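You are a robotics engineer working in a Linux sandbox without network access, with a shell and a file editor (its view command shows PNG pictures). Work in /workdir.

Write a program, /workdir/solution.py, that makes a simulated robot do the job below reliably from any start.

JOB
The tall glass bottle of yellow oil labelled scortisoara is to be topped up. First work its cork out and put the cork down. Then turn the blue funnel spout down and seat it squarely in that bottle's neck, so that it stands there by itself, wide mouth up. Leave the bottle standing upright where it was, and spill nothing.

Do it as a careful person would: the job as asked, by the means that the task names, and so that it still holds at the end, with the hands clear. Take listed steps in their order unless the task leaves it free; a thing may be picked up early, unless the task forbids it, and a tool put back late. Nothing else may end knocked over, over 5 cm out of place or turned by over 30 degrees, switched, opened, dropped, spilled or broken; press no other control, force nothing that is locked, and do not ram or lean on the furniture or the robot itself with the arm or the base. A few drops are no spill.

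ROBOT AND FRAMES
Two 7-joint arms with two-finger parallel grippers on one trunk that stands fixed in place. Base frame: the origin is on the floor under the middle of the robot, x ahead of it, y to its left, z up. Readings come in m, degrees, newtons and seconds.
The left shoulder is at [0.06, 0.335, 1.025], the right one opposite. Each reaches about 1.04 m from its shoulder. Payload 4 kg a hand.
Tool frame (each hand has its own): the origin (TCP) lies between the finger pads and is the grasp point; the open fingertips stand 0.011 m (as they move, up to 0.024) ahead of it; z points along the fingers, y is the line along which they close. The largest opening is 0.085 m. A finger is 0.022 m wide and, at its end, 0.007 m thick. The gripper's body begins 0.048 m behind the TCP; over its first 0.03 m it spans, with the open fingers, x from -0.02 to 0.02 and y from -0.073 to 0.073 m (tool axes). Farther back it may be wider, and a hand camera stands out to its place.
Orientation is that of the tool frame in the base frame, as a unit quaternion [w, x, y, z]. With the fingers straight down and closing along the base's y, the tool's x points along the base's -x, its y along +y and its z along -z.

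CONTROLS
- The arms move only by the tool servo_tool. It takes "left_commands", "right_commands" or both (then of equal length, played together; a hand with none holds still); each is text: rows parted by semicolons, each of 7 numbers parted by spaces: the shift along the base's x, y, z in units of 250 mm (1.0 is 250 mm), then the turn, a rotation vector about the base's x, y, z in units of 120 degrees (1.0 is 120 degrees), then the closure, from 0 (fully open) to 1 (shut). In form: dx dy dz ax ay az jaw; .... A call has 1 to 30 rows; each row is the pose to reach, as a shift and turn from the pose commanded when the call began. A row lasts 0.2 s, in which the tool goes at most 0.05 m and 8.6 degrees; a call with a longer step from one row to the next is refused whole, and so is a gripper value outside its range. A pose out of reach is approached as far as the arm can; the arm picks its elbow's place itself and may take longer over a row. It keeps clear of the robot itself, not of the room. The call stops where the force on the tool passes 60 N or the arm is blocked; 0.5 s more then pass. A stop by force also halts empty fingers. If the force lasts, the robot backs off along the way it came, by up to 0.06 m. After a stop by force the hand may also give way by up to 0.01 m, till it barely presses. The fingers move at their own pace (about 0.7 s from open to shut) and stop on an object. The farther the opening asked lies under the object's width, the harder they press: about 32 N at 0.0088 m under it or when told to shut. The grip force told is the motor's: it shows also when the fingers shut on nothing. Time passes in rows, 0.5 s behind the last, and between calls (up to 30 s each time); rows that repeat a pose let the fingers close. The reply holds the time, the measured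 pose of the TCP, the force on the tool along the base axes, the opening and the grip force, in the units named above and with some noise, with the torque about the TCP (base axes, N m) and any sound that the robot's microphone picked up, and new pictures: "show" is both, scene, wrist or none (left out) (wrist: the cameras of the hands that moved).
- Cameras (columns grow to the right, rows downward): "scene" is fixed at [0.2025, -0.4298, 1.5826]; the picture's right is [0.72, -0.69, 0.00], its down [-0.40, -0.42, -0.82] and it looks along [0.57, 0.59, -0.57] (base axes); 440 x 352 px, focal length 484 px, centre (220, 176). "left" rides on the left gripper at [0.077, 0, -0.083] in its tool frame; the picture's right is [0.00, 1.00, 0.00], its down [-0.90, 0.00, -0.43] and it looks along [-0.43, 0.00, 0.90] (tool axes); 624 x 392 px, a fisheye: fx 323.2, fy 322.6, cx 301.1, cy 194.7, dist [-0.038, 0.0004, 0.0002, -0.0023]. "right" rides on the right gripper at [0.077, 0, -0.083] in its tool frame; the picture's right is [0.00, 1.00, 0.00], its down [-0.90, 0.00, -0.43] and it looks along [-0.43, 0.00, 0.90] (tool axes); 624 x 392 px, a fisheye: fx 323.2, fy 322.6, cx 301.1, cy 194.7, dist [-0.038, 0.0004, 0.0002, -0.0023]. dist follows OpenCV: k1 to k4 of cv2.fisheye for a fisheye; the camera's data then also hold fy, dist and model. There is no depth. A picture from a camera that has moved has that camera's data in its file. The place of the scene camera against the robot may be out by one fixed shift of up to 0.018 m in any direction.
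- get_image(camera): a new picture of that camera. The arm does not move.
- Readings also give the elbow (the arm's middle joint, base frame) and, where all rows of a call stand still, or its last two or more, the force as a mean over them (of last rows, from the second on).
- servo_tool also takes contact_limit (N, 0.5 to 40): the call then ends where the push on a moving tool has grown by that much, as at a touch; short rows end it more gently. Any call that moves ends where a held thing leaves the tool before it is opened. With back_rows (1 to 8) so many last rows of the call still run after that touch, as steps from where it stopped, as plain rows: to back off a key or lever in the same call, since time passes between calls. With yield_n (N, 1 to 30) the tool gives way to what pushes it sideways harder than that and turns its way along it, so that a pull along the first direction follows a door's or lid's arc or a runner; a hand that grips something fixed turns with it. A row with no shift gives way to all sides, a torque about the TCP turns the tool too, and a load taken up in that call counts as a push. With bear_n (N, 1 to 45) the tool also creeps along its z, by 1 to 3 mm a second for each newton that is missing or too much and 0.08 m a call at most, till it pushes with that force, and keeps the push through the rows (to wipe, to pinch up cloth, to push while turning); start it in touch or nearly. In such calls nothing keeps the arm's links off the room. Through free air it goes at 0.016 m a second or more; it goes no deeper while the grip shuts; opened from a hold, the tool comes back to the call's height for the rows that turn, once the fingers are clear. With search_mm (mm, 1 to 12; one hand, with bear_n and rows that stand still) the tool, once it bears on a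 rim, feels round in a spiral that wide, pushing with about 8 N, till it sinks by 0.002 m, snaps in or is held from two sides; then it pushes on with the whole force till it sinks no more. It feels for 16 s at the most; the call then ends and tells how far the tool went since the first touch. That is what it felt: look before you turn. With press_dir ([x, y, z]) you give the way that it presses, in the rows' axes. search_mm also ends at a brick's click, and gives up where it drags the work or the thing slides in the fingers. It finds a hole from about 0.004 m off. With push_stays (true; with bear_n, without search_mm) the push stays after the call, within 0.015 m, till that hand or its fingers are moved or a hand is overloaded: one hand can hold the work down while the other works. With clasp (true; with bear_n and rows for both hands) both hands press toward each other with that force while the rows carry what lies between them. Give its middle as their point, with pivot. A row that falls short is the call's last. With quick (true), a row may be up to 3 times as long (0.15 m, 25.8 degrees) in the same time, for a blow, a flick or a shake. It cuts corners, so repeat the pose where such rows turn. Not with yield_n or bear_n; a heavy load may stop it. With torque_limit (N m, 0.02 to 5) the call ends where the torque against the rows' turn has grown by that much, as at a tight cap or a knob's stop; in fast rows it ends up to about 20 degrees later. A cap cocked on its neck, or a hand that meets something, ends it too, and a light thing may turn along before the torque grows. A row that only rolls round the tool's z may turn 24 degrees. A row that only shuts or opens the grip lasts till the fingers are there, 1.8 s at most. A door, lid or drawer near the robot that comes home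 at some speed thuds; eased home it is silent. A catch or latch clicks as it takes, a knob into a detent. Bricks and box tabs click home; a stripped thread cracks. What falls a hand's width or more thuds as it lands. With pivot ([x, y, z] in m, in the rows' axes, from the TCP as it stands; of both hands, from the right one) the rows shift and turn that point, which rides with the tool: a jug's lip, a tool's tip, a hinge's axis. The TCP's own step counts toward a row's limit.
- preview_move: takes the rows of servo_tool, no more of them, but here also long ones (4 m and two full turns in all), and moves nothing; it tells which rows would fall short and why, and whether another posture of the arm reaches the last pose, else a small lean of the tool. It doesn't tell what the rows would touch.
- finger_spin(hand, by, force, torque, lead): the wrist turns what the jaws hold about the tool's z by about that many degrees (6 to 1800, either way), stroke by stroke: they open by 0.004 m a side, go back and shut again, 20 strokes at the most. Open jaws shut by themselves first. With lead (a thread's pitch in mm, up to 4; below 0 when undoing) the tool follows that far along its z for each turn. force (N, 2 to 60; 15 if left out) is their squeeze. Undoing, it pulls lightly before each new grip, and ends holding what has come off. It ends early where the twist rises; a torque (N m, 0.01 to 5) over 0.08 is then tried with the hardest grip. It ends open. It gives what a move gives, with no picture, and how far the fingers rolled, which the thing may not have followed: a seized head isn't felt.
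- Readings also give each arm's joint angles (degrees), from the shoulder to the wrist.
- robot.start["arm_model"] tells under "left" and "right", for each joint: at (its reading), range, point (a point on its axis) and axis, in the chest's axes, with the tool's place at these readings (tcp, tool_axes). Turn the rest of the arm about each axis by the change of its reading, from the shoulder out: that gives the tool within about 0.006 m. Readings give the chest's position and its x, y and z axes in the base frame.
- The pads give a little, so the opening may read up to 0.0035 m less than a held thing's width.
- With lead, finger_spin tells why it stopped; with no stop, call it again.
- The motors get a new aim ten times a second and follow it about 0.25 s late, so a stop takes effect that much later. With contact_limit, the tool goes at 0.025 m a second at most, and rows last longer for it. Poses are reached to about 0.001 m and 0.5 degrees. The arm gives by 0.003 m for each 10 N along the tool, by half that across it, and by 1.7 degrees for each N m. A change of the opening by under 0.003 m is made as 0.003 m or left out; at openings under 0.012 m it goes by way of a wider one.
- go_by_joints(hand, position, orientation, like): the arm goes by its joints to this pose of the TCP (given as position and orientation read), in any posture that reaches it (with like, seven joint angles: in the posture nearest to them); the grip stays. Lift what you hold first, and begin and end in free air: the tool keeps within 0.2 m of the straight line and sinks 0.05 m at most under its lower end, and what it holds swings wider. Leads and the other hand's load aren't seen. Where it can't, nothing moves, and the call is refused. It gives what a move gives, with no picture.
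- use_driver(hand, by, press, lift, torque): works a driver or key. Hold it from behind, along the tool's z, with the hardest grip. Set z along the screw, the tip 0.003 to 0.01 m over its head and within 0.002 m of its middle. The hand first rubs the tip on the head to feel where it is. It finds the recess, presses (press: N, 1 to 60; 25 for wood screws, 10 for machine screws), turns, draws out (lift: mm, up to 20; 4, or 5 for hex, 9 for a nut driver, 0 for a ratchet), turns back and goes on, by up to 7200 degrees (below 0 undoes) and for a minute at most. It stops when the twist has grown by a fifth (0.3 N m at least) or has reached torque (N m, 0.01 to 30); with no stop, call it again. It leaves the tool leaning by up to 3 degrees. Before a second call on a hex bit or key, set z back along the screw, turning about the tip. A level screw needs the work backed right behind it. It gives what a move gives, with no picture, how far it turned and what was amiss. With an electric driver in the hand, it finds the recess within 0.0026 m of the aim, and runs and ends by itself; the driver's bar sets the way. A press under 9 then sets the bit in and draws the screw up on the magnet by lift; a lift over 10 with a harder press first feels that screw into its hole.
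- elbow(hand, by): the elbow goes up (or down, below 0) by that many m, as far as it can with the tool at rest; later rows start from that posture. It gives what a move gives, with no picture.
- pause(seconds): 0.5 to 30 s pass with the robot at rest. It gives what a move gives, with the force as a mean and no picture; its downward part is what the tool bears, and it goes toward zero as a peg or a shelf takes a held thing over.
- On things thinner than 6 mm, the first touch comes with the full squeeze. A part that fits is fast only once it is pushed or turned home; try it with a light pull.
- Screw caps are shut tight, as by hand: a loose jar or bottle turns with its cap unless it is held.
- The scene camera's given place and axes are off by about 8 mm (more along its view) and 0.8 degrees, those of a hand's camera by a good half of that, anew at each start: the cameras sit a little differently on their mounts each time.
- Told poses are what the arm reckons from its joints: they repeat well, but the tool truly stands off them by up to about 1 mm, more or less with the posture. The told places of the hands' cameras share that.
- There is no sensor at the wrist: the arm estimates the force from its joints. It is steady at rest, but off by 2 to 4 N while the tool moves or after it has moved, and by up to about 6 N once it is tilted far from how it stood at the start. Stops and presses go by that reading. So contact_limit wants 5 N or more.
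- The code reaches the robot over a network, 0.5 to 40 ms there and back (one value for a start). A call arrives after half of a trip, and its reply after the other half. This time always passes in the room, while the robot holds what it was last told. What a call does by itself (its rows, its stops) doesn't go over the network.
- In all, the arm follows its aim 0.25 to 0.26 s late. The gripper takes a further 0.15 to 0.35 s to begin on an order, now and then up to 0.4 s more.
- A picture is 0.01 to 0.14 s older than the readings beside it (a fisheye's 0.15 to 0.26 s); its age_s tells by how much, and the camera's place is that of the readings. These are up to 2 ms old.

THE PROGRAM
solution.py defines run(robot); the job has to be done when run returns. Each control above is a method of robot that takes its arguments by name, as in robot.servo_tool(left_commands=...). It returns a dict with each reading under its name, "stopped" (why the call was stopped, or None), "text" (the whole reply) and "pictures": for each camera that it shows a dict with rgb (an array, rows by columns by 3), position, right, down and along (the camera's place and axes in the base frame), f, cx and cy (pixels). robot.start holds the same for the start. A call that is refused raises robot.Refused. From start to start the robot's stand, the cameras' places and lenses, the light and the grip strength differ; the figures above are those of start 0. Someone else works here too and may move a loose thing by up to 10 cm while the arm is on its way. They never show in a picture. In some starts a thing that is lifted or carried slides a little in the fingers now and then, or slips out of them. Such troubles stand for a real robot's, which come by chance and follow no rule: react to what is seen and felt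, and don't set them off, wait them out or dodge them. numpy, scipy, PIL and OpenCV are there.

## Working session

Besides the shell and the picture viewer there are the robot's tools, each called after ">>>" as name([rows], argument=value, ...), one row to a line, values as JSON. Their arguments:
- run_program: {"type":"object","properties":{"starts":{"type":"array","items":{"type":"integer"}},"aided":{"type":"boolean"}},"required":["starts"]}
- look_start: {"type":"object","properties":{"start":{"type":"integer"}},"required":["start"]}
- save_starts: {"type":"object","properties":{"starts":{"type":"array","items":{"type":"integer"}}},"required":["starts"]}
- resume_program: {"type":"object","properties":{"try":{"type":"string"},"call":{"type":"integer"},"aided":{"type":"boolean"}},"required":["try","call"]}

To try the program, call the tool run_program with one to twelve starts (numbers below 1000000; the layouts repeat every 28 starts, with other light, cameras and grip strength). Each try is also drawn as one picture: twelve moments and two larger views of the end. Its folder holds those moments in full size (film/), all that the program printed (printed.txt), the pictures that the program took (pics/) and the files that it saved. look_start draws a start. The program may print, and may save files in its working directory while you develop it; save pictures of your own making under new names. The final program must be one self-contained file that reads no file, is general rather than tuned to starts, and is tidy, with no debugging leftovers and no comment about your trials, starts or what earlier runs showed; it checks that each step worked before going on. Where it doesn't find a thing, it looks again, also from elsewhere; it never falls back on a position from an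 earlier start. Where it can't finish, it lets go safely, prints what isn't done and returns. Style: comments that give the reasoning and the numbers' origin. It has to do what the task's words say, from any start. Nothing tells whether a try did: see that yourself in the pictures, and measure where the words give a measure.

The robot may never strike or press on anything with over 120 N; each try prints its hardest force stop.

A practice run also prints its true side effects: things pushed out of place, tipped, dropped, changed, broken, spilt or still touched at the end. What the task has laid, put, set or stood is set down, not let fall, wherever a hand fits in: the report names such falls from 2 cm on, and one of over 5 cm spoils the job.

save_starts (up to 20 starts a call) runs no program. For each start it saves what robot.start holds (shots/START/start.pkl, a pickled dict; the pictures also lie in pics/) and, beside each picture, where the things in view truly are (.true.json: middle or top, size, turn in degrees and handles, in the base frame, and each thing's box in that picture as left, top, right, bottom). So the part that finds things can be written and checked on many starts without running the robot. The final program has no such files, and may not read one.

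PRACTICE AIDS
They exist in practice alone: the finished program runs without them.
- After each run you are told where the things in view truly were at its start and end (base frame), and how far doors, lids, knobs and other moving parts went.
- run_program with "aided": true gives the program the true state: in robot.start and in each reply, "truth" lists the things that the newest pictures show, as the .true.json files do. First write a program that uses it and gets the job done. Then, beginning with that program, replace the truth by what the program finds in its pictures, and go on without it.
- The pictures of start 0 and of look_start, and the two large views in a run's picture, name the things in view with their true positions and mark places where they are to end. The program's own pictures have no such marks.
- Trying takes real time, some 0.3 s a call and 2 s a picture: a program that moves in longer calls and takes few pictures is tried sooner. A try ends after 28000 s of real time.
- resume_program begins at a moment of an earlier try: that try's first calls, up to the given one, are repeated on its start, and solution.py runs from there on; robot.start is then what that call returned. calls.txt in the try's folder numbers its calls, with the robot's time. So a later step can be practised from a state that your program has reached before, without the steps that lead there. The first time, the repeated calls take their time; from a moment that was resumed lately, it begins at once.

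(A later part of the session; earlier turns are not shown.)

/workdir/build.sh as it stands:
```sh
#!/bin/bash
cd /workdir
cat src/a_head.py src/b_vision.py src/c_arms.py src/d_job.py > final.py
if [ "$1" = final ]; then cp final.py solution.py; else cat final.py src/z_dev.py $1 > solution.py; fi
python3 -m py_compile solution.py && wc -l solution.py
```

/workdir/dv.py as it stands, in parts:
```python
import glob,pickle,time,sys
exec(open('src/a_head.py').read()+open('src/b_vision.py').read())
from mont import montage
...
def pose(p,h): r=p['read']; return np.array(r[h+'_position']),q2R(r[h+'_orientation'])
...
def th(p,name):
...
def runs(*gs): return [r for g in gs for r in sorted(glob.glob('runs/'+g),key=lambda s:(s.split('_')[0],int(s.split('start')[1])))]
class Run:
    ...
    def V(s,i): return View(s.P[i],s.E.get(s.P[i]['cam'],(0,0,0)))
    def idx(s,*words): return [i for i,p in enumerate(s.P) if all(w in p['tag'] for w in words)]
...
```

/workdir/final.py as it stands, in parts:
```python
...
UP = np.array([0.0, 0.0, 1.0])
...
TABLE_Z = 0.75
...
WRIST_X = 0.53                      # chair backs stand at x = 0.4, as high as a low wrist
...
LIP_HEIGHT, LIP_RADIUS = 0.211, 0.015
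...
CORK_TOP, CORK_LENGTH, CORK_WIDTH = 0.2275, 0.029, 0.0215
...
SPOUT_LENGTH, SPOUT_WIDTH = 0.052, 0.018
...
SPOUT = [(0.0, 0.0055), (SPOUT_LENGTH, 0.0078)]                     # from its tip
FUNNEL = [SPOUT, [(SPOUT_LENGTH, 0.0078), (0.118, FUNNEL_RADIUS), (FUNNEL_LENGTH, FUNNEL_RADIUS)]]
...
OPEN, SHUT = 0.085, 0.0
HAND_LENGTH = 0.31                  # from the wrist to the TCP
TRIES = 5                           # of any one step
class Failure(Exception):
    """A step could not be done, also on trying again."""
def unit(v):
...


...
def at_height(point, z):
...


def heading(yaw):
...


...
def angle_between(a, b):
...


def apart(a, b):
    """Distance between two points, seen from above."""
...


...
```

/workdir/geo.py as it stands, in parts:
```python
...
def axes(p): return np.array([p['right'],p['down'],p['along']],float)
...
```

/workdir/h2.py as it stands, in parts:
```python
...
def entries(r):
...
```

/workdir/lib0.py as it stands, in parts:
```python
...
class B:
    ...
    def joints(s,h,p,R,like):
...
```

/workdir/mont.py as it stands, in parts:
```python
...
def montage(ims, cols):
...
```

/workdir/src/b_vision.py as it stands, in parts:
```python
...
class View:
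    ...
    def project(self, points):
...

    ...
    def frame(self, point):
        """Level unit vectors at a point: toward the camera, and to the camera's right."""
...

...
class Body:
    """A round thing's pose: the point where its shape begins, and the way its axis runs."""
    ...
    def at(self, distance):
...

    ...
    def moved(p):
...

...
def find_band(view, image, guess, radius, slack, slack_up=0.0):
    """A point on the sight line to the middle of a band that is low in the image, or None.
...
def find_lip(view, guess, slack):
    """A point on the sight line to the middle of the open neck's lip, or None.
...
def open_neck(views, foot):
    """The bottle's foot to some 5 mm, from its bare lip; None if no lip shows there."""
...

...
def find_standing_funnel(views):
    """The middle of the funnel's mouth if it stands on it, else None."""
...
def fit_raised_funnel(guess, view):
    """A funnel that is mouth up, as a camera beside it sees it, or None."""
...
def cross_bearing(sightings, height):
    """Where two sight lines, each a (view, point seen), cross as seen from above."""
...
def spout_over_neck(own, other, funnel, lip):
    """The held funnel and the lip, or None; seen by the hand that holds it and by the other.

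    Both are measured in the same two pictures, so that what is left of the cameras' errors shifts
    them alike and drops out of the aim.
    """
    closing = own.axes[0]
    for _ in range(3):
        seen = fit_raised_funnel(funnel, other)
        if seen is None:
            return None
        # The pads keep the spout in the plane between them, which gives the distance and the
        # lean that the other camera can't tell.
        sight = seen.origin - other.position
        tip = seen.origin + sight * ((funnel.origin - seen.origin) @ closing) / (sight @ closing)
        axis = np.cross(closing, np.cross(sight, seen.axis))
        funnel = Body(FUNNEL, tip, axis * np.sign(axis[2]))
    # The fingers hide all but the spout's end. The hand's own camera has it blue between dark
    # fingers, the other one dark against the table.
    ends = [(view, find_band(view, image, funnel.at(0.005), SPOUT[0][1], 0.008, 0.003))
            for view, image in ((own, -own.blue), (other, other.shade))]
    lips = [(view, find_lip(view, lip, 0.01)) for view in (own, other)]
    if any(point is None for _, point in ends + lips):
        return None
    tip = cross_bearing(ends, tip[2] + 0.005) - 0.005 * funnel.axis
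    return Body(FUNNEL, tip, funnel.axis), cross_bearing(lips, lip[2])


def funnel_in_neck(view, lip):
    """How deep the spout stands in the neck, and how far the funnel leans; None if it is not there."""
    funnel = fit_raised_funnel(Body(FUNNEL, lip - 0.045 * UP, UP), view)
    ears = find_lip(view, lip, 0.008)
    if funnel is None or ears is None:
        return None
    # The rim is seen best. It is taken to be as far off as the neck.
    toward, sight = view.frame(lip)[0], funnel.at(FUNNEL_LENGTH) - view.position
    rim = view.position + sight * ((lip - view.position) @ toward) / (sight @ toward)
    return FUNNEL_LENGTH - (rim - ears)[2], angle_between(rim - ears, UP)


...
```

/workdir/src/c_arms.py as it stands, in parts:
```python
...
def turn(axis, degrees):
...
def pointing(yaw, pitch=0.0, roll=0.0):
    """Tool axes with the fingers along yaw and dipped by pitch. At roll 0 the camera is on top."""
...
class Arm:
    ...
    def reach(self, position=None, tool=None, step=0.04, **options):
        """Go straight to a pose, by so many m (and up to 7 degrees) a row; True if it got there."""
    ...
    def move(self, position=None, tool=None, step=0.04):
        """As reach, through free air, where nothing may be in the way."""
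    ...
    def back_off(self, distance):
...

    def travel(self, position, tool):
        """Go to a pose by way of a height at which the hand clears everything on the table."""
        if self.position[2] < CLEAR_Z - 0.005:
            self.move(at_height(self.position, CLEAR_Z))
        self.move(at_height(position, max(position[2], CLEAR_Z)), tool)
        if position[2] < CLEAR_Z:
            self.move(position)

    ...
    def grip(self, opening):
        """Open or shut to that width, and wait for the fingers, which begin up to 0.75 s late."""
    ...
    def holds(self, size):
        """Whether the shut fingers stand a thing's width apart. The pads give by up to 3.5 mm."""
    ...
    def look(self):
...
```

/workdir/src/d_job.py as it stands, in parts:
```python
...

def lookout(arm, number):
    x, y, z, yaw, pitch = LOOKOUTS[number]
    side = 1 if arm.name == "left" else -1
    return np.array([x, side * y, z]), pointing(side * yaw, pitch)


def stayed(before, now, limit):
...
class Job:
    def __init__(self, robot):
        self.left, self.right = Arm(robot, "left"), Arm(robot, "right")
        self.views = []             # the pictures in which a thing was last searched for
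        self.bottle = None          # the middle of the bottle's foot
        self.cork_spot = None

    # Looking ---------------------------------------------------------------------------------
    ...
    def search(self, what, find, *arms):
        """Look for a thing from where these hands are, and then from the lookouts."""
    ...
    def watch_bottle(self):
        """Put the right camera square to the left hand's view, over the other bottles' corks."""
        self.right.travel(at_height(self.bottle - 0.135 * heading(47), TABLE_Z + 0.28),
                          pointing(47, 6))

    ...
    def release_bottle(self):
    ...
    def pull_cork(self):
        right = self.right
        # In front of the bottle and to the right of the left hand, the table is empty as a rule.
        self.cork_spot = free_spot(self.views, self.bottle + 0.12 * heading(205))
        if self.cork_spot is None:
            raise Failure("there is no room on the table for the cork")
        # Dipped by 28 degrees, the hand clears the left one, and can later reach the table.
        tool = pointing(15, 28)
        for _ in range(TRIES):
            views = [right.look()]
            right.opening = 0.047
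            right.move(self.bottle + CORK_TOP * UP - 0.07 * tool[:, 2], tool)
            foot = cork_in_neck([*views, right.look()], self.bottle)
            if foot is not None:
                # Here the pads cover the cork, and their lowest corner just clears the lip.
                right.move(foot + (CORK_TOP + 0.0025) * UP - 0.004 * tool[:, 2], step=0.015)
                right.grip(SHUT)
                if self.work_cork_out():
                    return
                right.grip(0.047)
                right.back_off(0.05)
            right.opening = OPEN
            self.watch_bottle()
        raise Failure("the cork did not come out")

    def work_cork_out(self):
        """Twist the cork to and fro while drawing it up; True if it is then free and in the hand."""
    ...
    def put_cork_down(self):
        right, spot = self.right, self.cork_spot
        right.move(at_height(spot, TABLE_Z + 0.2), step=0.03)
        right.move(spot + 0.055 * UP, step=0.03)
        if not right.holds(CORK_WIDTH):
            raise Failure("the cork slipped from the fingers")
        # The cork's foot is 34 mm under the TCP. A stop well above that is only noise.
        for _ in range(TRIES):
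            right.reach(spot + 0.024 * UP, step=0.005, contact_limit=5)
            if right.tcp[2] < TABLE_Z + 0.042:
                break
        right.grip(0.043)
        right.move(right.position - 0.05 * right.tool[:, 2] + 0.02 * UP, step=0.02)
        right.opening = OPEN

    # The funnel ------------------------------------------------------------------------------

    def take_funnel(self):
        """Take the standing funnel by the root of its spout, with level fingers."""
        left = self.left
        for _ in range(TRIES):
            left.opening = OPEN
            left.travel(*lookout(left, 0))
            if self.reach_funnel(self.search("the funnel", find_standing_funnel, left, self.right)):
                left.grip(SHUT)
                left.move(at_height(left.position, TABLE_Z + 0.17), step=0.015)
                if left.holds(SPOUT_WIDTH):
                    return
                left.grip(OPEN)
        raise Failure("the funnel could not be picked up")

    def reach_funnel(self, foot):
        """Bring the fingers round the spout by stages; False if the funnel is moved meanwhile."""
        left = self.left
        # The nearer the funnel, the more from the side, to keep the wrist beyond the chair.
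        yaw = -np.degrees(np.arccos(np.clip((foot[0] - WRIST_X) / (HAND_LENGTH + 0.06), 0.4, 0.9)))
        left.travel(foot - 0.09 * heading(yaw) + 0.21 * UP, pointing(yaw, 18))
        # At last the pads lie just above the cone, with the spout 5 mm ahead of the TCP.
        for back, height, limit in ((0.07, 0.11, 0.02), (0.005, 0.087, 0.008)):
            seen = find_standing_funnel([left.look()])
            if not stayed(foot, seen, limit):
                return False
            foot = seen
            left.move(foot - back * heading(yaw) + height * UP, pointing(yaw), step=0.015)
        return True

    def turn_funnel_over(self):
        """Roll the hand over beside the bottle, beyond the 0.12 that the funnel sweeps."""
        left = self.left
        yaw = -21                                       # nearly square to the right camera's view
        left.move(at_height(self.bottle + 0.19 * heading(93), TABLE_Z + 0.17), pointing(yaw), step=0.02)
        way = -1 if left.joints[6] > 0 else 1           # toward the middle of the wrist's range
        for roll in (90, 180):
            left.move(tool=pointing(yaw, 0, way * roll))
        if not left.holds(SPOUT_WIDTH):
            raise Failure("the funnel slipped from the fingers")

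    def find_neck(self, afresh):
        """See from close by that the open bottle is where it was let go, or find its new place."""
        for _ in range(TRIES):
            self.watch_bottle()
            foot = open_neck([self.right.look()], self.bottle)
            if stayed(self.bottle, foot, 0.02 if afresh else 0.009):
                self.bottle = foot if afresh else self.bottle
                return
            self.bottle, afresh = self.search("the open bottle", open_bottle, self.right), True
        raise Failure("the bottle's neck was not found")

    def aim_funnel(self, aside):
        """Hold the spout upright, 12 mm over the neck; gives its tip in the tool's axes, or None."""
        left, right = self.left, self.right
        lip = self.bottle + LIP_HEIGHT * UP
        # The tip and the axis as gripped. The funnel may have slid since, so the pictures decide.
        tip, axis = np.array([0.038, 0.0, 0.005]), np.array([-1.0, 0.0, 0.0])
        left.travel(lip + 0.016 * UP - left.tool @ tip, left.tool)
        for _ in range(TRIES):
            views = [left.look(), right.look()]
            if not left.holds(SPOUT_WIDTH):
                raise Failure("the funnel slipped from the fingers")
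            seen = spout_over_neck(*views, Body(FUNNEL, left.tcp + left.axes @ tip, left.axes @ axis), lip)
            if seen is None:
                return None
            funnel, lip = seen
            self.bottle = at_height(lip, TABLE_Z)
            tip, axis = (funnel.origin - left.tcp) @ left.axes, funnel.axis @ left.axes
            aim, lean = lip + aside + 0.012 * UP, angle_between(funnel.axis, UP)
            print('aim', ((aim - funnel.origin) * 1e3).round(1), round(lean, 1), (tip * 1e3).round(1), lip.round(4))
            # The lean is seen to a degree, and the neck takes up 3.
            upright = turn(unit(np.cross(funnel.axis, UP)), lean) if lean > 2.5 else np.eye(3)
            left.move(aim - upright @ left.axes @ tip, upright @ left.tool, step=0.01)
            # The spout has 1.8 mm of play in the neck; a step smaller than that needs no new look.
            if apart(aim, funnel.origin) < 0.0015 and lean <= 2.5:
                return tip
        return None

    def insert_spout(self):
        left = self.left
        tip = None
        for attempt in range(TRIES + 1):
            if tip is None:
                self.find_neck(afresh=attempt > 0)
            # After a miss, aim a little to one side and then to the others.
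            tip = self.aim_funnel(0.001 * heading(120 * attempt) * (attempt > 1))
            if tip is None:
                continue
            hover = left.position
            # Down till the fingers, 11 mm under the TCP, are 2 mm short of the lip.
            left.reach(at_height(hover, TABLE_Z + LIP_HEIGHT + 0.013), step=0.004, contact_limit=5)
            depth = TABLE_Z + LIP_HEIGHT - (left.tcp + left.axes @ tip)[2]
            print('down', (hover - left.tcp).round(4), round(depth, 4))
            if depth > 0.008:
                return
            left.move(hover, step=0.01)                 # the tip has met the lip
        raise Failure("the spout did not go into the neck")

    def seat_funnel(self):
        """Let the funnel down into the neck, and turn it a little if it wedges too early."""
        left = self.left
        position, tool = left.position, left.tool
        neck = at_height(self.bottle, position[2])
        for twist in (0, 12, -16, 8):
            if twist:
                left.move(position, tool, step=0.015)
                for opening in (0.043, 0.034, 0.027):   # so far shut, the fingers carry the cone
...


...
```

```bash
cd /workdir; python3 h2.py 016_start34 016_start39 016_start38; python3 - <<'E'
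from h2 import *
np.set_printoptions(precision=1,suppress=True,floatmode='fixed')
for r in sorted(glob.glob('runs/01[356]_*'),key=lambda s:(s.split('_')[0],int(s.split('start')[1]))):
    try: E=entries(r)
    except FileNotFoundError: continue
    out=[]
    for e in E:
        if e['tag'].startswith('seat_funnel get_image'):
            f,b=e['funnel'],e['oil bottle']
            out.append('z%d f%d b%d d%d t%s'%(f[0][2]*1000-976+.5,f[1],b[1],f[1]-b[1],f[2]))
    print(r[5:],' | '.join(out))
E
```

```text
016_start34 32 pull_cork c[-16.   0.  12.]/0 w21.6 f31; 58 take_funnel f[-25.   9.   9.]/0 w18.0 f31; 61 turn_funnel_ov f[-26.   9.   5.]/89 w17.6 f31; 62 turn_funnel_ov f[-28.  10.   3.]/178 w17.3 f31; 68 aim_funnel<ins f[-30.  10.   2.]/175 w17.3 f31; 138 aim_funnel<ins f[-32.  10.  -1.]/178 w16.7 f31
016_start39 32 pull_cork c[-15.   1.  11.]/0 w21.5 f29; 58 take_funnel f[-25.   9.  12.]/0 w18.2 f29; 59 take_funnel f[-29.   9.  11.]/1 w18.2 f29; 77 aim_funnel<ins f[-32.   9.  11.]/179 w17.5 f29
016_start38 32 pull_cork c[-13.   0.  13.]/0 w21.6 f32; 58 take_funnel f[-24.   9.  10.]/0 w18.0 f33; 59 take_funnel f[-28.   9.   9.]/1 w18.0 f33
013_start3 
013_start13 z8 f40 b-51 d91 t178 | z8 f40 b-51 d91 t178
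013_start14 z4 f49 b-50 d99 t178 | z4 f49 b-50 d99 t178
013_start15 z0 f52 b-53 d105 t177 | z0 f52 b-53 d105 t177
013_start16 z0 f55 b-50 d105 t178 | z0 f55 b-50 d105 t178
013_start17 z8 f40 b-54 d94 t179 | z8 f40 b-54 d94 t179
013_start18 z0 f55 b-51 d106 t178 | z0 f55 b-51 d106 t178
013_start19 z0 f54 b-51 d105 t179 | z0 f54 b-51 d105 t179
015_start20 z8 f43 b-51 d94 t178 | z0 f54 b-51 d105 t178
015_start21 z8 f38 b-50 d88 t179 | z0 f55 b-50 d105 t179
015_start22 
015_start23 z8 f40 b-49 d89 t178 | z0 f56 b-49 d105 t178
015_start24 z6 f31 b-52 d83 t180 | z0 f53 b-52 d105 t178
015_start25 z8 f39 b-53 d92 t178 | z0 f52 b-53 d105 t178
015_start26 z6 f31 b-52 d83 t179 | z0 f54 b-51 d105 t179
015_start27 z8 f42 b-50 d92 t179 | z0 f55 b-50 d105 t178
015_start28 z8 f42 b-49 d91 t179 | z0 f57 b-48 d105 t178
015_start29 z7 f41 b-56 d97 t178 | z0 f49 b-56 d105 t178
015_start30 z7 f42 b-53 d95 t179 | z0 f52 b-53 d105 t179
015_start31 z7 f31 b-52 d83 t178 | z0 f53 b-52 d105 t178
016_start22 z0 f51 b-54 d105 t178
016_start32 z0 f54 b-52 d106 t178
016_start33 z0 f53 b-52 d105 t178
016_start34 z0 f54 b-52 d106 t177
016_start35 z0 f55 b-50 d105 t178
016_start36 z6 f46 b-51 d97 t178 | z8 f66 b-52 d118 t178 | z8 f38 b-52 d90 t178 | z6 f45 b-52 d97 t178
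016_start37 z0 f53 b-52 d105 t178
016_start38 z0 f53 b-52 d105 t178
016_start39 z0 f54 b-51 d105 t177
016_start40 z0 f51 b-54 d105 t178
016_start41 z0 f53 b-53 d106 t177
016_start42 z6 f48 b-49 d97 t179 | z7 f65 b-49 d114 t179 | z8 f38 b-49 d87 t178 | z8 f44 b-49 d93 t178
```

```bash
cd /workdir; python3 - <<'E'
from dv import *
R=Run('runs/016_start34')
ims=[]
I=R.idx('aim_funnel','left')
for i in I[:4]:
    f=th(R.P[i],'funnel'); print(i,R.P[i]['tag'],f)
    for j in (i,i+1):
        v=R.V(j); k=2
        im=cv2.resize(R.P[j]['rgb'][:,:,::-1],None,fx=k,fy=k,interpolation=cv2.INTER_CUBIC)
        tcp,ax=pose(R.P[i],'left')
        c=np.int32(v.project(tcp-0.03*UP)*k)
        ims.append(np.pad(im,((200,200),(200,200),(0,0)))[c[1]+20:c[1]+380,c[0]+40:c[0]+360])
cv2.imwrite('view/v.png',montage(ims,4))
E
```

```text
18 #71 aim_funnel<insert_spout get_image left {'name': 'funnel', 'centre': [0.889, -0.079, 1.046], 'size': [0.135, 0.115, 0.125], 'yaw': 54.0, 'tilt': 175, 'foot_top_z': [0.978, 1.115]}
20 #76 aim_funnel<insert_spout get_image left {'name': 'funnel', 'centre': [0.905, -0.083, 1.035], 'size': [0.135, 0.115, 0.125], 'yaw': 54.0, 'tilt': 179, 'foot_top_z': [0.972, 1.099]}
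22 #81 aim_funnel<insert_spout get_image left {'name': 'funnel', 'centre': [0.893, -0.08, 1.035], 'size': [0.135, 0.115, 0.125], 'yaw': 54.0, 'tilt': 179, 'foot_top_z': [0.972, 1.099]}
24 #86 aim_funnel<insert_spout get_image left {'name': 'funnel', 'centre': [0.89, -0.079, 1.035], 'size': [0.135, 0.115, 0.125], 'yaw': 54.0, 'tilt': 179, 'foot_top_z': [0.971, 1.098]}
```

View /workdir/view/v.png

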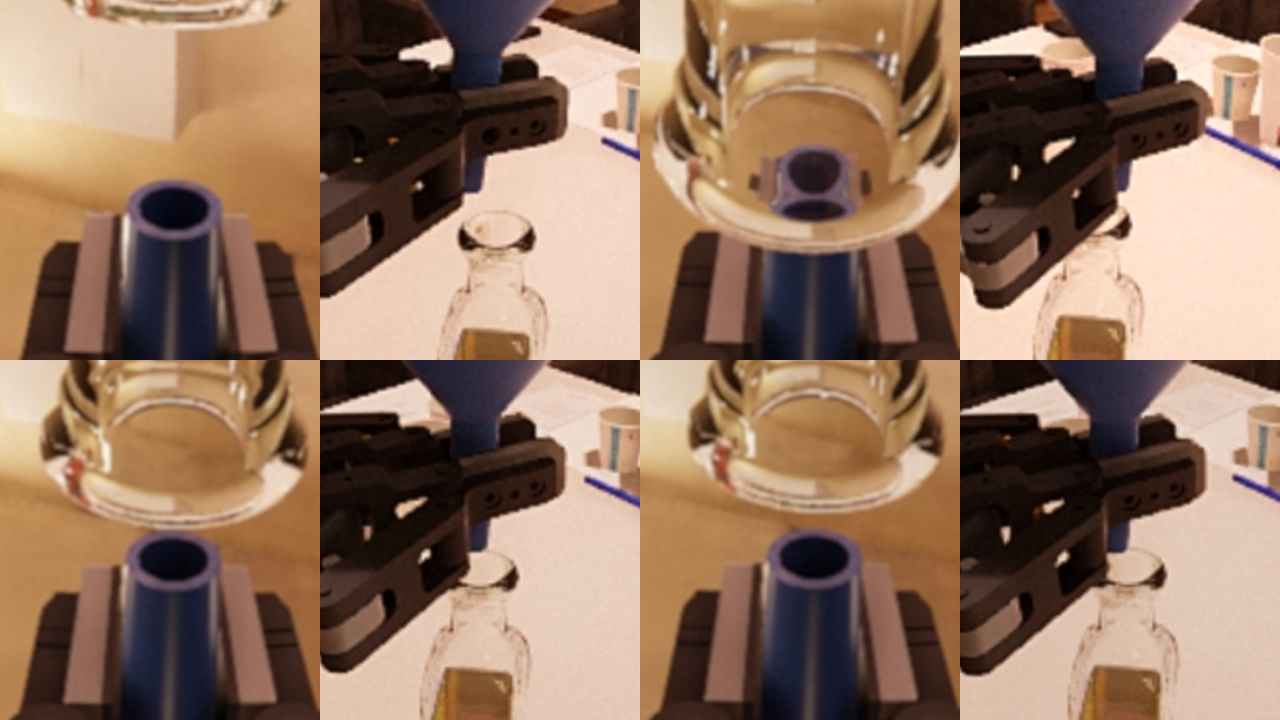

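```bash
cd /workdir; cat > t3.py <<'E'
from dv import *
import os
for r in runs('016_*','015_*','013_*'):
    if not os.path.exists(r+'/pics.pkl'): continue
    R=Run(r); out=[]
    for i in R.idx('aim_funnel','left')[:4]:
        own,other=R.V(i),R.V(i+1); tcp,ax=pose(R.P[i],'left')
        funnel=Body(FUNNEL,tcp+ax@[0.038,0,0.005],-ax[:,0])
        closing = own.axes[0]
        for _ in range(3):
            seen = fit_raised_funnel(funnel, other)
            if seen is None: break
            sight = seen.origin - other.position
            tip = seen.origin + sight * ((funnel.origin - seen.origin) @ closing) / (sight @ closing)
            axis = np.cross(closing, np.cross(sight, seen.axis))
            funnel = Body(FUNNEL, tip, axis * np.sign(axis[2]))
        if seen is None: out.append('None'); continue
        b=find_band(other,other.shade,funnel.at(0.005),SPOUT[0][1],0.008,0.003)
        loc=(funnel.origin-tcp)@ax*1e3
        out.append('x%.1f z%.1f d%s'%(loc[0],loc[2],None if b is None else round(other.frame(b)[1]@(b-funnel.at(0.005))*1e3,1)))
    print(r[5:],' | '.join(out))
E
python3 t3.py
```

```text
016_start22 x35.8 z-0.1 d0.7 | x35.8 z-0.2 d0.7
016_start32 x38.3 z5.1 d0.3
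016_start33 x35.2 z2.6 d0.3 | x35.6 z2.3 d0.3
016_start34 x30.6 z-6.7 d-8.0 | x30.8 z-6.4 d-0.7 | x29.9 z-6.2 d3.1 | x30.6 z-6.3 d2.9
016_start35 x38.6 z7.9 d0.7 | x39.1 z8.0 d0.7
016_start36 x38.2 z4.1 d0.1 | x38.3 z4.2 d-0.1
016_start37 x41.3 z1.7 d0.5 | x41.3 z2.0 d0.3
016_start38 x34.0 z4.9 d0.3
016_start39 x30.3 z5.8 d0.1 | x29.1 z6.2 d-0.1
016_start40 x36.1 z2.7 d-0.9 | x35.7 z1.1 d0.9
016_start41 x39.5 z3.1 d0.7
016_start42 x40.6 z2.1 d0.3 | x40.7 z2.4 d0.1
015_start20 x38.2 z3.4 d-0.1
015_start21 x41.1 z4.5 d0.9 | x40.6 z6.9 d-1.3
015_start22 x36.6 z1.0 d0.7 | x36.3 z2.7 d-1.3 | x36.7 z0.8 d0.7 | x36.4 z1.5 d0.5
015_start23 x24.3 z5.2 d-0.5 | x24.4 z5.1 d-0.1
015_start24 x38.1 z5.6 d0.5
015_start25 x38.3 z6.0 d-1.1 | x38.6 z4.6 d0.3
015_start26 x39.8 z2.2 d0.5 | x40.1 z1.9 d0.7
015_start27 x38.7 z6.1 d0.5 | x38.3 z8.0 d-0.9
015_start28 x40.6 z4.7 d0.1 | x41.1 z5.5 d-0.3
015_start29 x43.2 z1.4 d0.1 | x43.3 z1.2 d0.5
015_start30 x41.6 z5.9 d-0.5 | x41.7 z6.6 d-0.9
015_start31 x37.6 z3.0 d0.3 | x37.4 z3.0 d-0.1
013_start3 x37.1 z4.7 d0.5 | x36.6 z5.3 d0.3 | x36.9 z5.0 d0.5 | x36.9 z5.1 d0.3
013_start13 x35.3 z6.1 d-1.1 | x34.7 z6.0 d-1.1
013_start14 x32.3 z4.7 d0.1 | x32.2 z4.9 d0.3
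013_start15 x34.0 z4.9 d-0.5 | x34.3 z5.0 d-0.3 | x34.1 z4.6 d-0.1
013_start16 x33.8 z3.7 d-1.3 | x33.9 z2.2 d0.7 | x33.9 z3.7 d-0.9 | x33.7 z2.0 d0.7
013_start17 x40.5 z5.2 d0.7 | x40.5 z5.3 d0.9 | x40.7 z5.4 d0.9 | x40.9 z5.6 d0.5
013_start18 x39.3 z5.7 d0.1 | x39.2 z5.2 d0.3 | x39.1 z5.6 d0.1 | x39.1 z5.2 d0.3
013_start19 x37.9 z0.7 d0.1 | x37.6 z0.3 d0.3 | x37.7 z0.5 d0.1
```

```bash
cd /workdir; python3 - <<'E'
s=open('src/b_vision.py').read()
old=s[s.index("    # The fingers hide all but the spout's end."):s.index('def funnel_in_neck')]
new='''    # That fit is good to a millimetre; the spout's own end, where it shows under the fingers, to
    # half of one. The hand's camera has it blue between dark fingers, the other one dark against
    # the table.
    end, radius = funnel.at(0.005), SPOUT[0][1]
    own_end = find_band(own, -own.blue, end, radius, 0.008, 0.003)
    other_end = find_band(other, other.shade, end, radius, 0.0018, 0.003)
    lips = [(view, find_lip(view, lip, 0.01)) for view in (own, other)]
    if own_end is None or any(point is None for _, point in lips):
        return None
    end = cross_bearing([(own, own_end), (other, end if other_end is None else other_end)], end[2])
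    return Body(FUNNEL, end - 0.005 * funnel.axis, funnel.axis), cross_bearing(lips, lip[2])


'''
s=s.replace(old,new)
open('src/b_vision.py','w').write(s)

s=open('src/d_job.py').read()
head=s[:s.index('    # The funnel ---')]
head=head.replace('''        self.cork_spot = None
''','''        self.cork_spot = None       # where the cork is to stand
        self.cork_is_out = False
        self.funnel_grip = None     # the left hand's pose as it took the funnel
''')
head=head.replace('''                if self.work_cork_out():
                    return
''','''                self.cork_is_out = self.work_cork_out()
                if self.cork_is_out:
                    return
''')
tail='''    # The funnel ------------------------------------------------------------------------------

    def place_funnel(self):
        """Seat the funnel. One that has slid too far in the fingers is stood down and taken anew."""
        self.right.travel(*lookout(self.right, 0))
        self.release_bottle()
        for _ in range(TRIES):
            self.take_funnel()
            if self.turn_funnel_over() and self.insert_spout() and self.seat_funnel():
                return
            if self.left.holds(SPOUT_WIDTH):
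                self.put_funnel_back()
            self.right.travel(*lookout(self.right, 0))
        raise Failure("the spout did not go into the neck")

    def take_funnel(self):
        """Take the standing funnel by the root of its spout, with level fingers."""
        left = self.left
        for _ in range(TRIES):
            left.opening = OPEN
            left.travel(*lookout(left, 0))
            if self.reach_funnel(self.search("the funnel", find_standing_funnel, left, self.right)):
                self.funnel_grip = left.position, left.tool
                left.grip(SHUT)
                left.move(at_height(left.position, TABLE_Z + 0.17), step=0.015)
                if left.holds(SPOUT_WIDTH):
                    return
                left.grip(OPEN)
        raise Failure("the funnel could not be picked up")

    def reach_funnel(self, foot):
        """Bring the fingers round the spout by stages; False if the funnel is moved meanwhile."""
        left = self.left
        # The nearer the funnel, the more from the side, to keep the wrist beyond the chair.
        yaw = -np.degrees(np.arccos(np.clip((foot[0] - WRIST_X) / (HAND_LENGTH + 0.06), 0.4, 0.9)))
        left.travel(foot - 0.09 * heading(yaw) + 0.21 * UP, pointing(yaw, 18))
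        # At last the pads lie just above the cone, with the spout 5 mm ahead of the TCP.
        for back, height, limit in ((0.07, 0.11, 0.02), (0.005, 0.087, 0.008)):
            seen = find_standing_funnel([left.look()])
            if not stayed(foot, seen, limit):
                return False
            foot = seen
            left.move(foot - back * heading(yaw) + height * UP, pointing(yaw), step=0.015)
        return True

    def roll_hand(self, start):
        """Roll the left hand by half a turn, beside the bottle and beyond the funnel's sweep."""
        left = self.left
        left.move(at_height(self.bottle + 0.19 * heading(93), TABLE_Z + 0.17),
                  pointing(FUNNEL_YAW, 0, start), step=0.02)
        way = -1 if left.joints[6] > 0 else 1           # toward the middle of the wrist's range
        for roll in (90, 180):
            left.move(tool=pointing(FUNNEL_YAW, 0, start + way * roll))

    def turn_funnel_over(self):
        self.roll_hand(0)
        return self.left.holds(SPOUT_WIDTH)

    def put_funnel_back(self):
        """Stand the held funnel on its mouth where it was taken from."""
        left = self.left
        position, tool = self.funnel_grip
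        if left.tool[2, 0] < 0:                         # mouth up, perhaps over the bottle
            left.travel(at_height(self.bottle + 0.19 * heading(93), TABLE_Z + 0.17), left.tool)
            self.roll_hand(180)
        left.move(at_height(position, TABLE_Z + 0.17), tool, step=0.02)
        # It can't have slid by more than the length of its spout.
        left.set_down(position + 0.04 * UP, 0.05)
        left.grip(OPEN)
        left.back_off(0.06)

    def find_neck(self, afresh):
        """See from close by that the open bottle is where it was let go, or find its new place."""
        for _ in range(TRIES):
            self.watch_bottle()
            foot = open_neck([self.right.look()], self.bottle)
            if stayed(self.bottle, foot, 0.02 if afresh else 0.009):
                self.bottle = foot if afresh else self.bottle
                return
            self.bottle, afresh = self.search("the open bottle", open_bottle, self.right), True
        raise Failure("the bottle's neck was not found")

    def aim_funnel(self, aside):
        """Hold the spout upright, 15 mm over the neck; gives its tip in the tool's axes, or None."""
        left, right = self.left, self.right
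        lip = self.bottle + LIP_HEIGHT * UP
        # The tip and the axis as gripped. The funnel may have slid since, so the pictures decide.
        tip, axis = np.array([0.038, 0.0, 0.005]), np.array([-1.0, 0.0, 0.0])
        left.travel(lip + 0.018 * UP - left.tool @ tip, left.tool)
        for _ in range(TRIES):
            views = [left.look(), right.look()]
            held = Body(FUNNEL, left.tcp + left.axes @ tip, left.axes @ axis)
            seen = spout_over_neck(*views, held, lip) if left.holds(SPOUT_WIDTH) else None
            if seen is None:
                return None
            funnel, lip = seen
            self.bottle = at_height(lip, TABLE_Z)
            tip, axis = (funnel.origin - left.tcp) @ left.axes, funnel.axis @ left.axes
            aim, lean = lip + aside + 0.015 * UP, angle_between(funnel.axis, UP)
            DBG('aim', ((aim - funnel.origin) * 1e3).round(1), round(lean, 1), (tip * 1e3).round(1), lip.round(4))
            # The lean is seen to a degree, and the neck takes up 3.
            upright = turn(unit(np.cross(funnel.axis, UP)), lean) if lean > 2.5 else np.eye(3)
            left.move(aim - upright @ left.axes @ tip, upright @ left.tool, step=0.01)
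            # The spout has 1.8 mm of play in the neck; a step smaller than that needs no new look.
            if apart(aim, funnel.origin) < 0.0015 and lean <= 2.5:
                return tip
        return None

    def insert_spout(self):
        """Lower the spout into the neck as far as the fingers allow; False if it won't go in."""
        left = self.left
        tip = None
        for attempt in range(TRIES):
            if tip is None:
                self.find_neck(afresh=attempt > 0)
            # After a second miss, aim a little to one side and then to the others.
            tip = self.aim_funnel(0.001 * heading(120 * attempt) * (attempt > 1))
            if not left.holds(SPOUT_WIDTH):
                return False
            if tip is None:
                continue
            if tip[0] < 0.022:                          # under 11 mm of it stand out of the fingers
                return False
            hover = left.position
            # Down till the fingers, 11 mm under the TCP, are 2 mm short of the lip.
            left.reach(at_height(hover, TABLE_Z + LIP_HEIGHT + 0.013), step=0.004, contact_limit=5)
            depth = TABLE_Z + LIP_HEIGHT - (left.tcp + left.axes @ tip)[2]
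            DBG('down', (hover - left.tcp).round(4), round(depth, 4))
            if depth > 0.007:
                return True
            left.move(hover, step=0.01)                 # the tip has met the lip
        return False

    def seat_funnel(self):
        """Let the funnel down into the neck; False if it doesn't stay there."""
        left = self.left
        position, tool = left.position, left.tool
        neck = at_height(self.bottle, position[2])
        for attempt in range(TRIES):
            if attempt:
                # Spout and neck are not quite round: a funnel that wedges early wants a small turn.
                left.move(position, tool, step=0.015)
                for opening in (0.043, 0.034, 0.027):   # so far shut, the fingers carry the cone
                    left.grip(opening)
                left.move(neck + turn(UP, 7) @ (position - neck), turn(UP, 7) @ tool)
            # As the fingers part, the cone slides down between them: it sinks and doesn't fall.
            for opening in (0.0205, 0.027, 0.034, 0.043, 0.06):
                if opening > left.opening:
                    left.grip(opening)
            left.back_off(0.1)
            seen = funnel_in_neck(self.right.look(), self.bottle + LIP_HEIGHT * UP)
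            DBG('seat', seen)
            if seen is None:
                return False
            depth, lean = seen
            if depth > 0.042 and lean < 5:              # right home, it is 47 mm deep
                return True
        if depth < 0.03 or lean > 8:
            raise Failure("the funnel does not sit squarely")
        return True

    # The end ---------------------------------------------------------------------------------

    def let_go(self):
        """Set down whatever is still carried, open both hands and draw them back."""
        if self.cork_is_out and self.right.holds(CORK_WIDTH):
            self.put_cork_down()
        if self.left.holds(SPOUT_WIDTH):
            self.put_funnel_back()
        for arm in (self.right, self.left):
            arm.grip(OPEN)
            arm.back_off(0.05)


def run(robot):
    job = Job(robot)
    steps = [("looking over the table", job.get_ready), ("steadying the bottle", job.hold_bottle),
             ("working the cork out", job.pull_cork), ("putting the cork down", job.put_cork_down),
             ("seating the funnel", job.place_funnel)]
    try:
        while steps:
            steps[0][1]()
            steps.pop(0)
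    except (Failure, robot.Refused) as trouble:
        print(f"Not done, as {trouble}:", ", ".join(name for name, _ in steps))
    try:
        job.let_go()
    except (Failure, robot.Refused) as trouble:
        print("The hands are not clear:", trouble)
'''
head=head.replace('''        # The cork's foot is 34 mm under the TCP. A stop well above that is only noise.
        for _ in range(TRIES):
            right.reach(spot + 0.024 * UP, step=0.005, contact_limit=5)
            if right.tcp[2] < TABLE_Z + 0.042:
                break
''','''        right.set_down(spot + 0.045 * UP, 0.021)        # the cork's foot is 34 mm under the TCP
''')
head=head.replace('''def lookout(arm, number):''','''
# The right camera watches the neck along one bearing, and the funnel is held square to it.
WATCH_YAW, FUNNEL_YAW = 47, -46


def lookout(arm, number):''').replace("28))\n\n\n\n#","28))\n\n#")
head=head.replace('''self.bottle - 0.135 * heading(47), TABLE_Z + 0.28),
                          pointing(47, 6))''','''self.bottle - 0.135 * heading(WATCH_YAW), TABLE_Z + 0.28),
                          pointing(WATCH_YAW, 6))''')
open('src/d_job.py','w').write(head+tail)

s=open('src/c_arms.py').read()
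s=s.replace('''    def travel(self''','''    def set_down(self, above, depth):
        """From just above, lower what is held by at most that depth, till the table bears it."""
        self.move(above, step=0.02)
        for _ in range(TRIES):
            height = self.tcp[2]
            self.reach(above - depth * UP, step=0.005, contact_limit=5)
            # The force reading is noisy, so one stop proves no touch; a second at that height does.
            if height - self.tcp[2] < 0.003:
                return

    def travel(self''')
open('src/c_arms.py','w').write(s)
s=open('src/z_dev.py').read()
if 'def DBG' not in s:
    s+="\ndef DBG(*a): print(*a,file=open('dbg.txt','a'))\n"
open('src/z_dev.py','w').write(s)
E
grep -n "put_cork" -A2 runs/016_start32/log.txt | cut -c1-420
```

```text
106:## 35 put_cork_down servo_tool right 
107-    t: 55.7 | left_position: [0.8881, -0.0379, 0.8605] | left_orientation: [0.304, 0.638, -0.304, 0.638] | left_force: [-0.6, -2.4, 2.5] | left_ft_torque: [0.37, 0.37, 0.22] | left_width: 0.0455 | left_grip_force: 29.5 | left_joint angles: [7.9, 83.4, -9.0, 50.2, 56.6, -52.2, -30.7] | left_elbow: [0.475, 0.2781, 1.0739] | right_position: [0.7808, -0.0893, 0.9505] | right_orientation: [-0.068, 0.85, 0.113, 0.51] |
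108-    TRUTH [('oil bottle', [0.889, -0.039, 0.855], [0.046, 0.046, 0.211], -52.0, 0), ('funnel', [0.88, 0.14, 0.812], [0.135, 0.115, 0.125], -90.0, 0), ('cork', [0.785, -0.088, 0.932], [0.022, 0.021, 0.029], -52.0, 1)]
109:## 36 put_cork_down servo_tool right 
110-    t: 57.3 | left_position: [0.888, -0.0379, 0.8605] | left_orientation: [0.304, 0.638, -0.304, 0.638] | left_force: [-0.3, -2.5, 2.6] | left_ft_torque: [0.39, 0.33, 0.16] | left_width: 0.0455 | left_grip_force: 29.4 | left_joint angles: [7.9, 83.4, -9.0, 50.2, 56.6, -52.2, -30.7] | left_elbow: [0.475, 0.2781, 1.0739] | right_position: [0.7809, -0.0893, 0.8062] | right_orientation: [-0.069, 0.849, 0.113, 0.511] 
111-    TRUTH [('oil bottle', [0.889, -0.039, 0.855], [0.046, 0.046, 0.211], -52.0, 0), ('funnel', [0.88, 0.14, 0.812], [0.135, 0.115, 0.125], -90.0, 0), ('cork', [0.785, -0.088, 0.932], [0.022, 0.021, 0.029], -52.0, 1)]
112:## 37 put_cork_down servo_tool right 
113-    t: 59.3 | left_position: [0.888, -0.0379, 0.8605] | left_orientation: [0.305, 0.638, -0.304, 0.638] | left_force: [-0.3, -2.3, 2.6] | left_ft_torque: [0.39, 0.34, 0.14] | left_width: 0.0455 | left_grip_force: 28.9 | left_joint angles: [7.9, 83.4, -9.0, 50.2, 56.6, -52.2, -30.7] | left_elbow: [0.475, 0.2781, 1.0739] | right_position: [0.7812, -0.0885, 0.7829] | right_orientation: [-0.068, 0.85, 0.113, 0.511] |
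114-    TRUTH [('oil bottle', [0.889, -0.039, 0.855], [0.046, 0.046, 0.211], -52.0, 0), ('funnel', [0.88, 0.14, 0.812], [0.135, 0.115, 0.125], -90.0, 0), ('cork', [0.785, -0.088, 0.932], [0.022, 0.021, 0.029], -52.0, 1)]
115:## 38 put_cork_down servo_tool right 
116-    t: 61.8 | left_position: [0.888, -0.0379, 0.8605] | left_orientation: [0.304, 0.638, -0.304, 0.638] | left_force: [-0.2, -2.4, 2.6] | left_mean force: [-0.29, -2.35, 2.65] | left_ft_torque: [0.46, 0.33, 0.11] | left_width: 0.0455 | left_grip_force: 29.2 | left_joint angles: [7.9, 83.4, -9.0, 50.2, 56.6, -52.2, -30.7] | left_elbow: [0.475, 0.2781, 1.0739] | right_position: [0.7798, -0.0904, 0.7828] | right_ori
117-    TRUTH [('oil bottle', [0.889, -0.039, 0.855], [0.046, 0.046, 0.211], -52.0, 0), ('funnel', [0.88, 0.14, 0.812], [0.135, 0.115, 0.125], -90.0, 0), ('cork', [0.785, -0.088, 0.932], [0.022, 0.021, 0.029], -52.0, 1)]
118:## 39 put_cork_down servo_tool right 
119-    t: 63.2 | left_position: [0.888, -0.0379, 0.8605] | left_orientation: [0.304, 0.638, -0.304, 0.638] | left_force: [0.3, -2.6, 2.6] | left_ft_torque: [0.3, 0.25, 0.04] | left_width: 0.0455 | left_grip_force: 29.0 | left_joint angles: [7.9, 83.4, -9.0, 50.2, 56.6, -52.2, -30.8] | left_elbow: [0.475, 0.2781, 1.0739] | right_position: [0.7372, -0.1012, 0.8265] | right_orientation: [-0.068, 0.85, 0.113, 0.511] | r
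120-    TRUTH [('oil bottle', [0.889, -0.039, 0.855], [0.046, 0.046, 0.211], -52.0, 0), ('funnel', [0.88, 0.14, 0.812], [0.135, 0.115, 0.125], -90.0, 0), ('cork', [0.785, -0.088, 0.932], [0.022, 0.021, 0.029], -52.0, 1)]
```

```bash
cd /workdir; python3 - <<'E'
s=open('src/c_arms.py').read()
old=s[s.index('    def set_down'):s.index('    def travel(self')]
new='''    def set_down(self, lowest, margin):
        """Lower what is held till the table bears it, which is within the margin of the lowest place."""
        self.move(lowest + (margin + 0.005) * UP, step=0.03)
        for _ in range(TRIES):
            self.reach(lowest, step=0.005, contact_limit=5)
            if self.tcp[2] < lowest[2] + margin:        # a stop above that is the reading's noise
                return

'''
open('src/c_arms.py','w').write(s.replace(old,new))
s=open('src/d_job.py').read()
s=s.replace('''        right.move(spot + 0.055 * UP, step=0.03)
        if not right.holds(CORK_WIDTH):
            raise Failure("the cork slipped from the fingers")
        right.set_down(spot + 0.045 * UP, 0.021)        # the cork's foot is 34 mm under the TCP
''','''        right.set_down(spot + 0.024 * UP, 0.02)         # the cork's foot is 34 mm under the TCP
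        if not right.holds(CORK_WIDTH):
            raise Failure("the cork slipped from the fingers")
''')
s=s.replace('''        # It can't have slid by more than the length of its spout.
        left.set_down(position + 0.04 * UP, 0.05)
''','''        left.set_down(position - 0.005 * UP, 0.035)     # it may have slid down by most of its spout
''')
open('src/d_job.py','w').write(s)
E
./build.sh; sed -n 1,30p src/d_job.py; cat > st.py <<'E'
# summary of runs: dbg + slides
import sys,os
from h2 import *
np.set_printoptions(precision=0,suppress=True,floatmode='fixed')
for r in [r for g in sys.argv[1:] for r in sorted(glob.glob('runs/'+g),key=lambda s:(s.split('_')[0],int(s.split('start')[1])))]:
    E=entries(r); d=open(r+'/dbg.txt').read().splitlines() if os.path.exists(r+'/dbg.txt') else []
    aims=[l for l in d if l.startswith('aim')]
    tip=re.findall(r'\[([^\]]*)\]',aims[-1])[1].split() if aims else None
    seats=[re.findall(r'\(([0-9.]+)\)',l) for l in d if l.startswith('seat')]
    mv=[]
    for name in ('funnel','oil bottle'):
        p0=E[0].get(name)
        for e in E:
            if p0 is None or (name=='funnel' and e['left_width']<0.03): break
            if np.linalg.norm(e[name][0]-p0[0])>0.008: mv.append('%s moved@%d %s %s'%(name,e['n'],e['tag'].split()[0],(e[name][0]-p0[0])*1e3)); break
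    print(r[5:],'aims',len(aims),'downs',sum(l.startswith('down') for l in d),'tip',tip,'seat',[('%.0f/%.0f'%(float(s[0])*1e3,float(s[1])) if s else None) for s in seats],*mv)
E
```

```text
1006 solution.py


# ---------------------------------------------------------------------------------------------
# The job
# ---------------------------------------------------------------------------------------------

# Places from which the left hand overlooks the table: x, y, z, yaw, pitch. The right mirrors them.
LOOKOUTS = ((0.60, 0.22, CLEAR_Z, -22, 12), (0.70, 0.32, CLEAR_Z + 0.05, -45, 22),
            (0.66, 0.12, CLEAR_Z + 0.10, -5, 28))

# The right camera watches the neck along one bearing, and the funnel is held square to it.
WATCH_YAW, FUNNEL_YAW = 47, -46


def lookout(arm, number):
    x, y, z, yaw, pitch = LOOKOUTS[number]
    side = 1 if arm.name == "left" else -1
    return np.array([x, side * y, z]), pointing(side * yaw, pitch)


def stayed(before, now, limit):
    return now is not None and apart(before, now) < limit


class Job:
    def __init__(self, robot):
        self.left, self.right = Arm(robot, "left"), Arm(robot, "right")
        self.views = []             # the pictures in which a thing was last searched for
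        self.bottle = None          # the middle of the bottle's foot
        self.cork_spot = None       # where the cork is to stand
```

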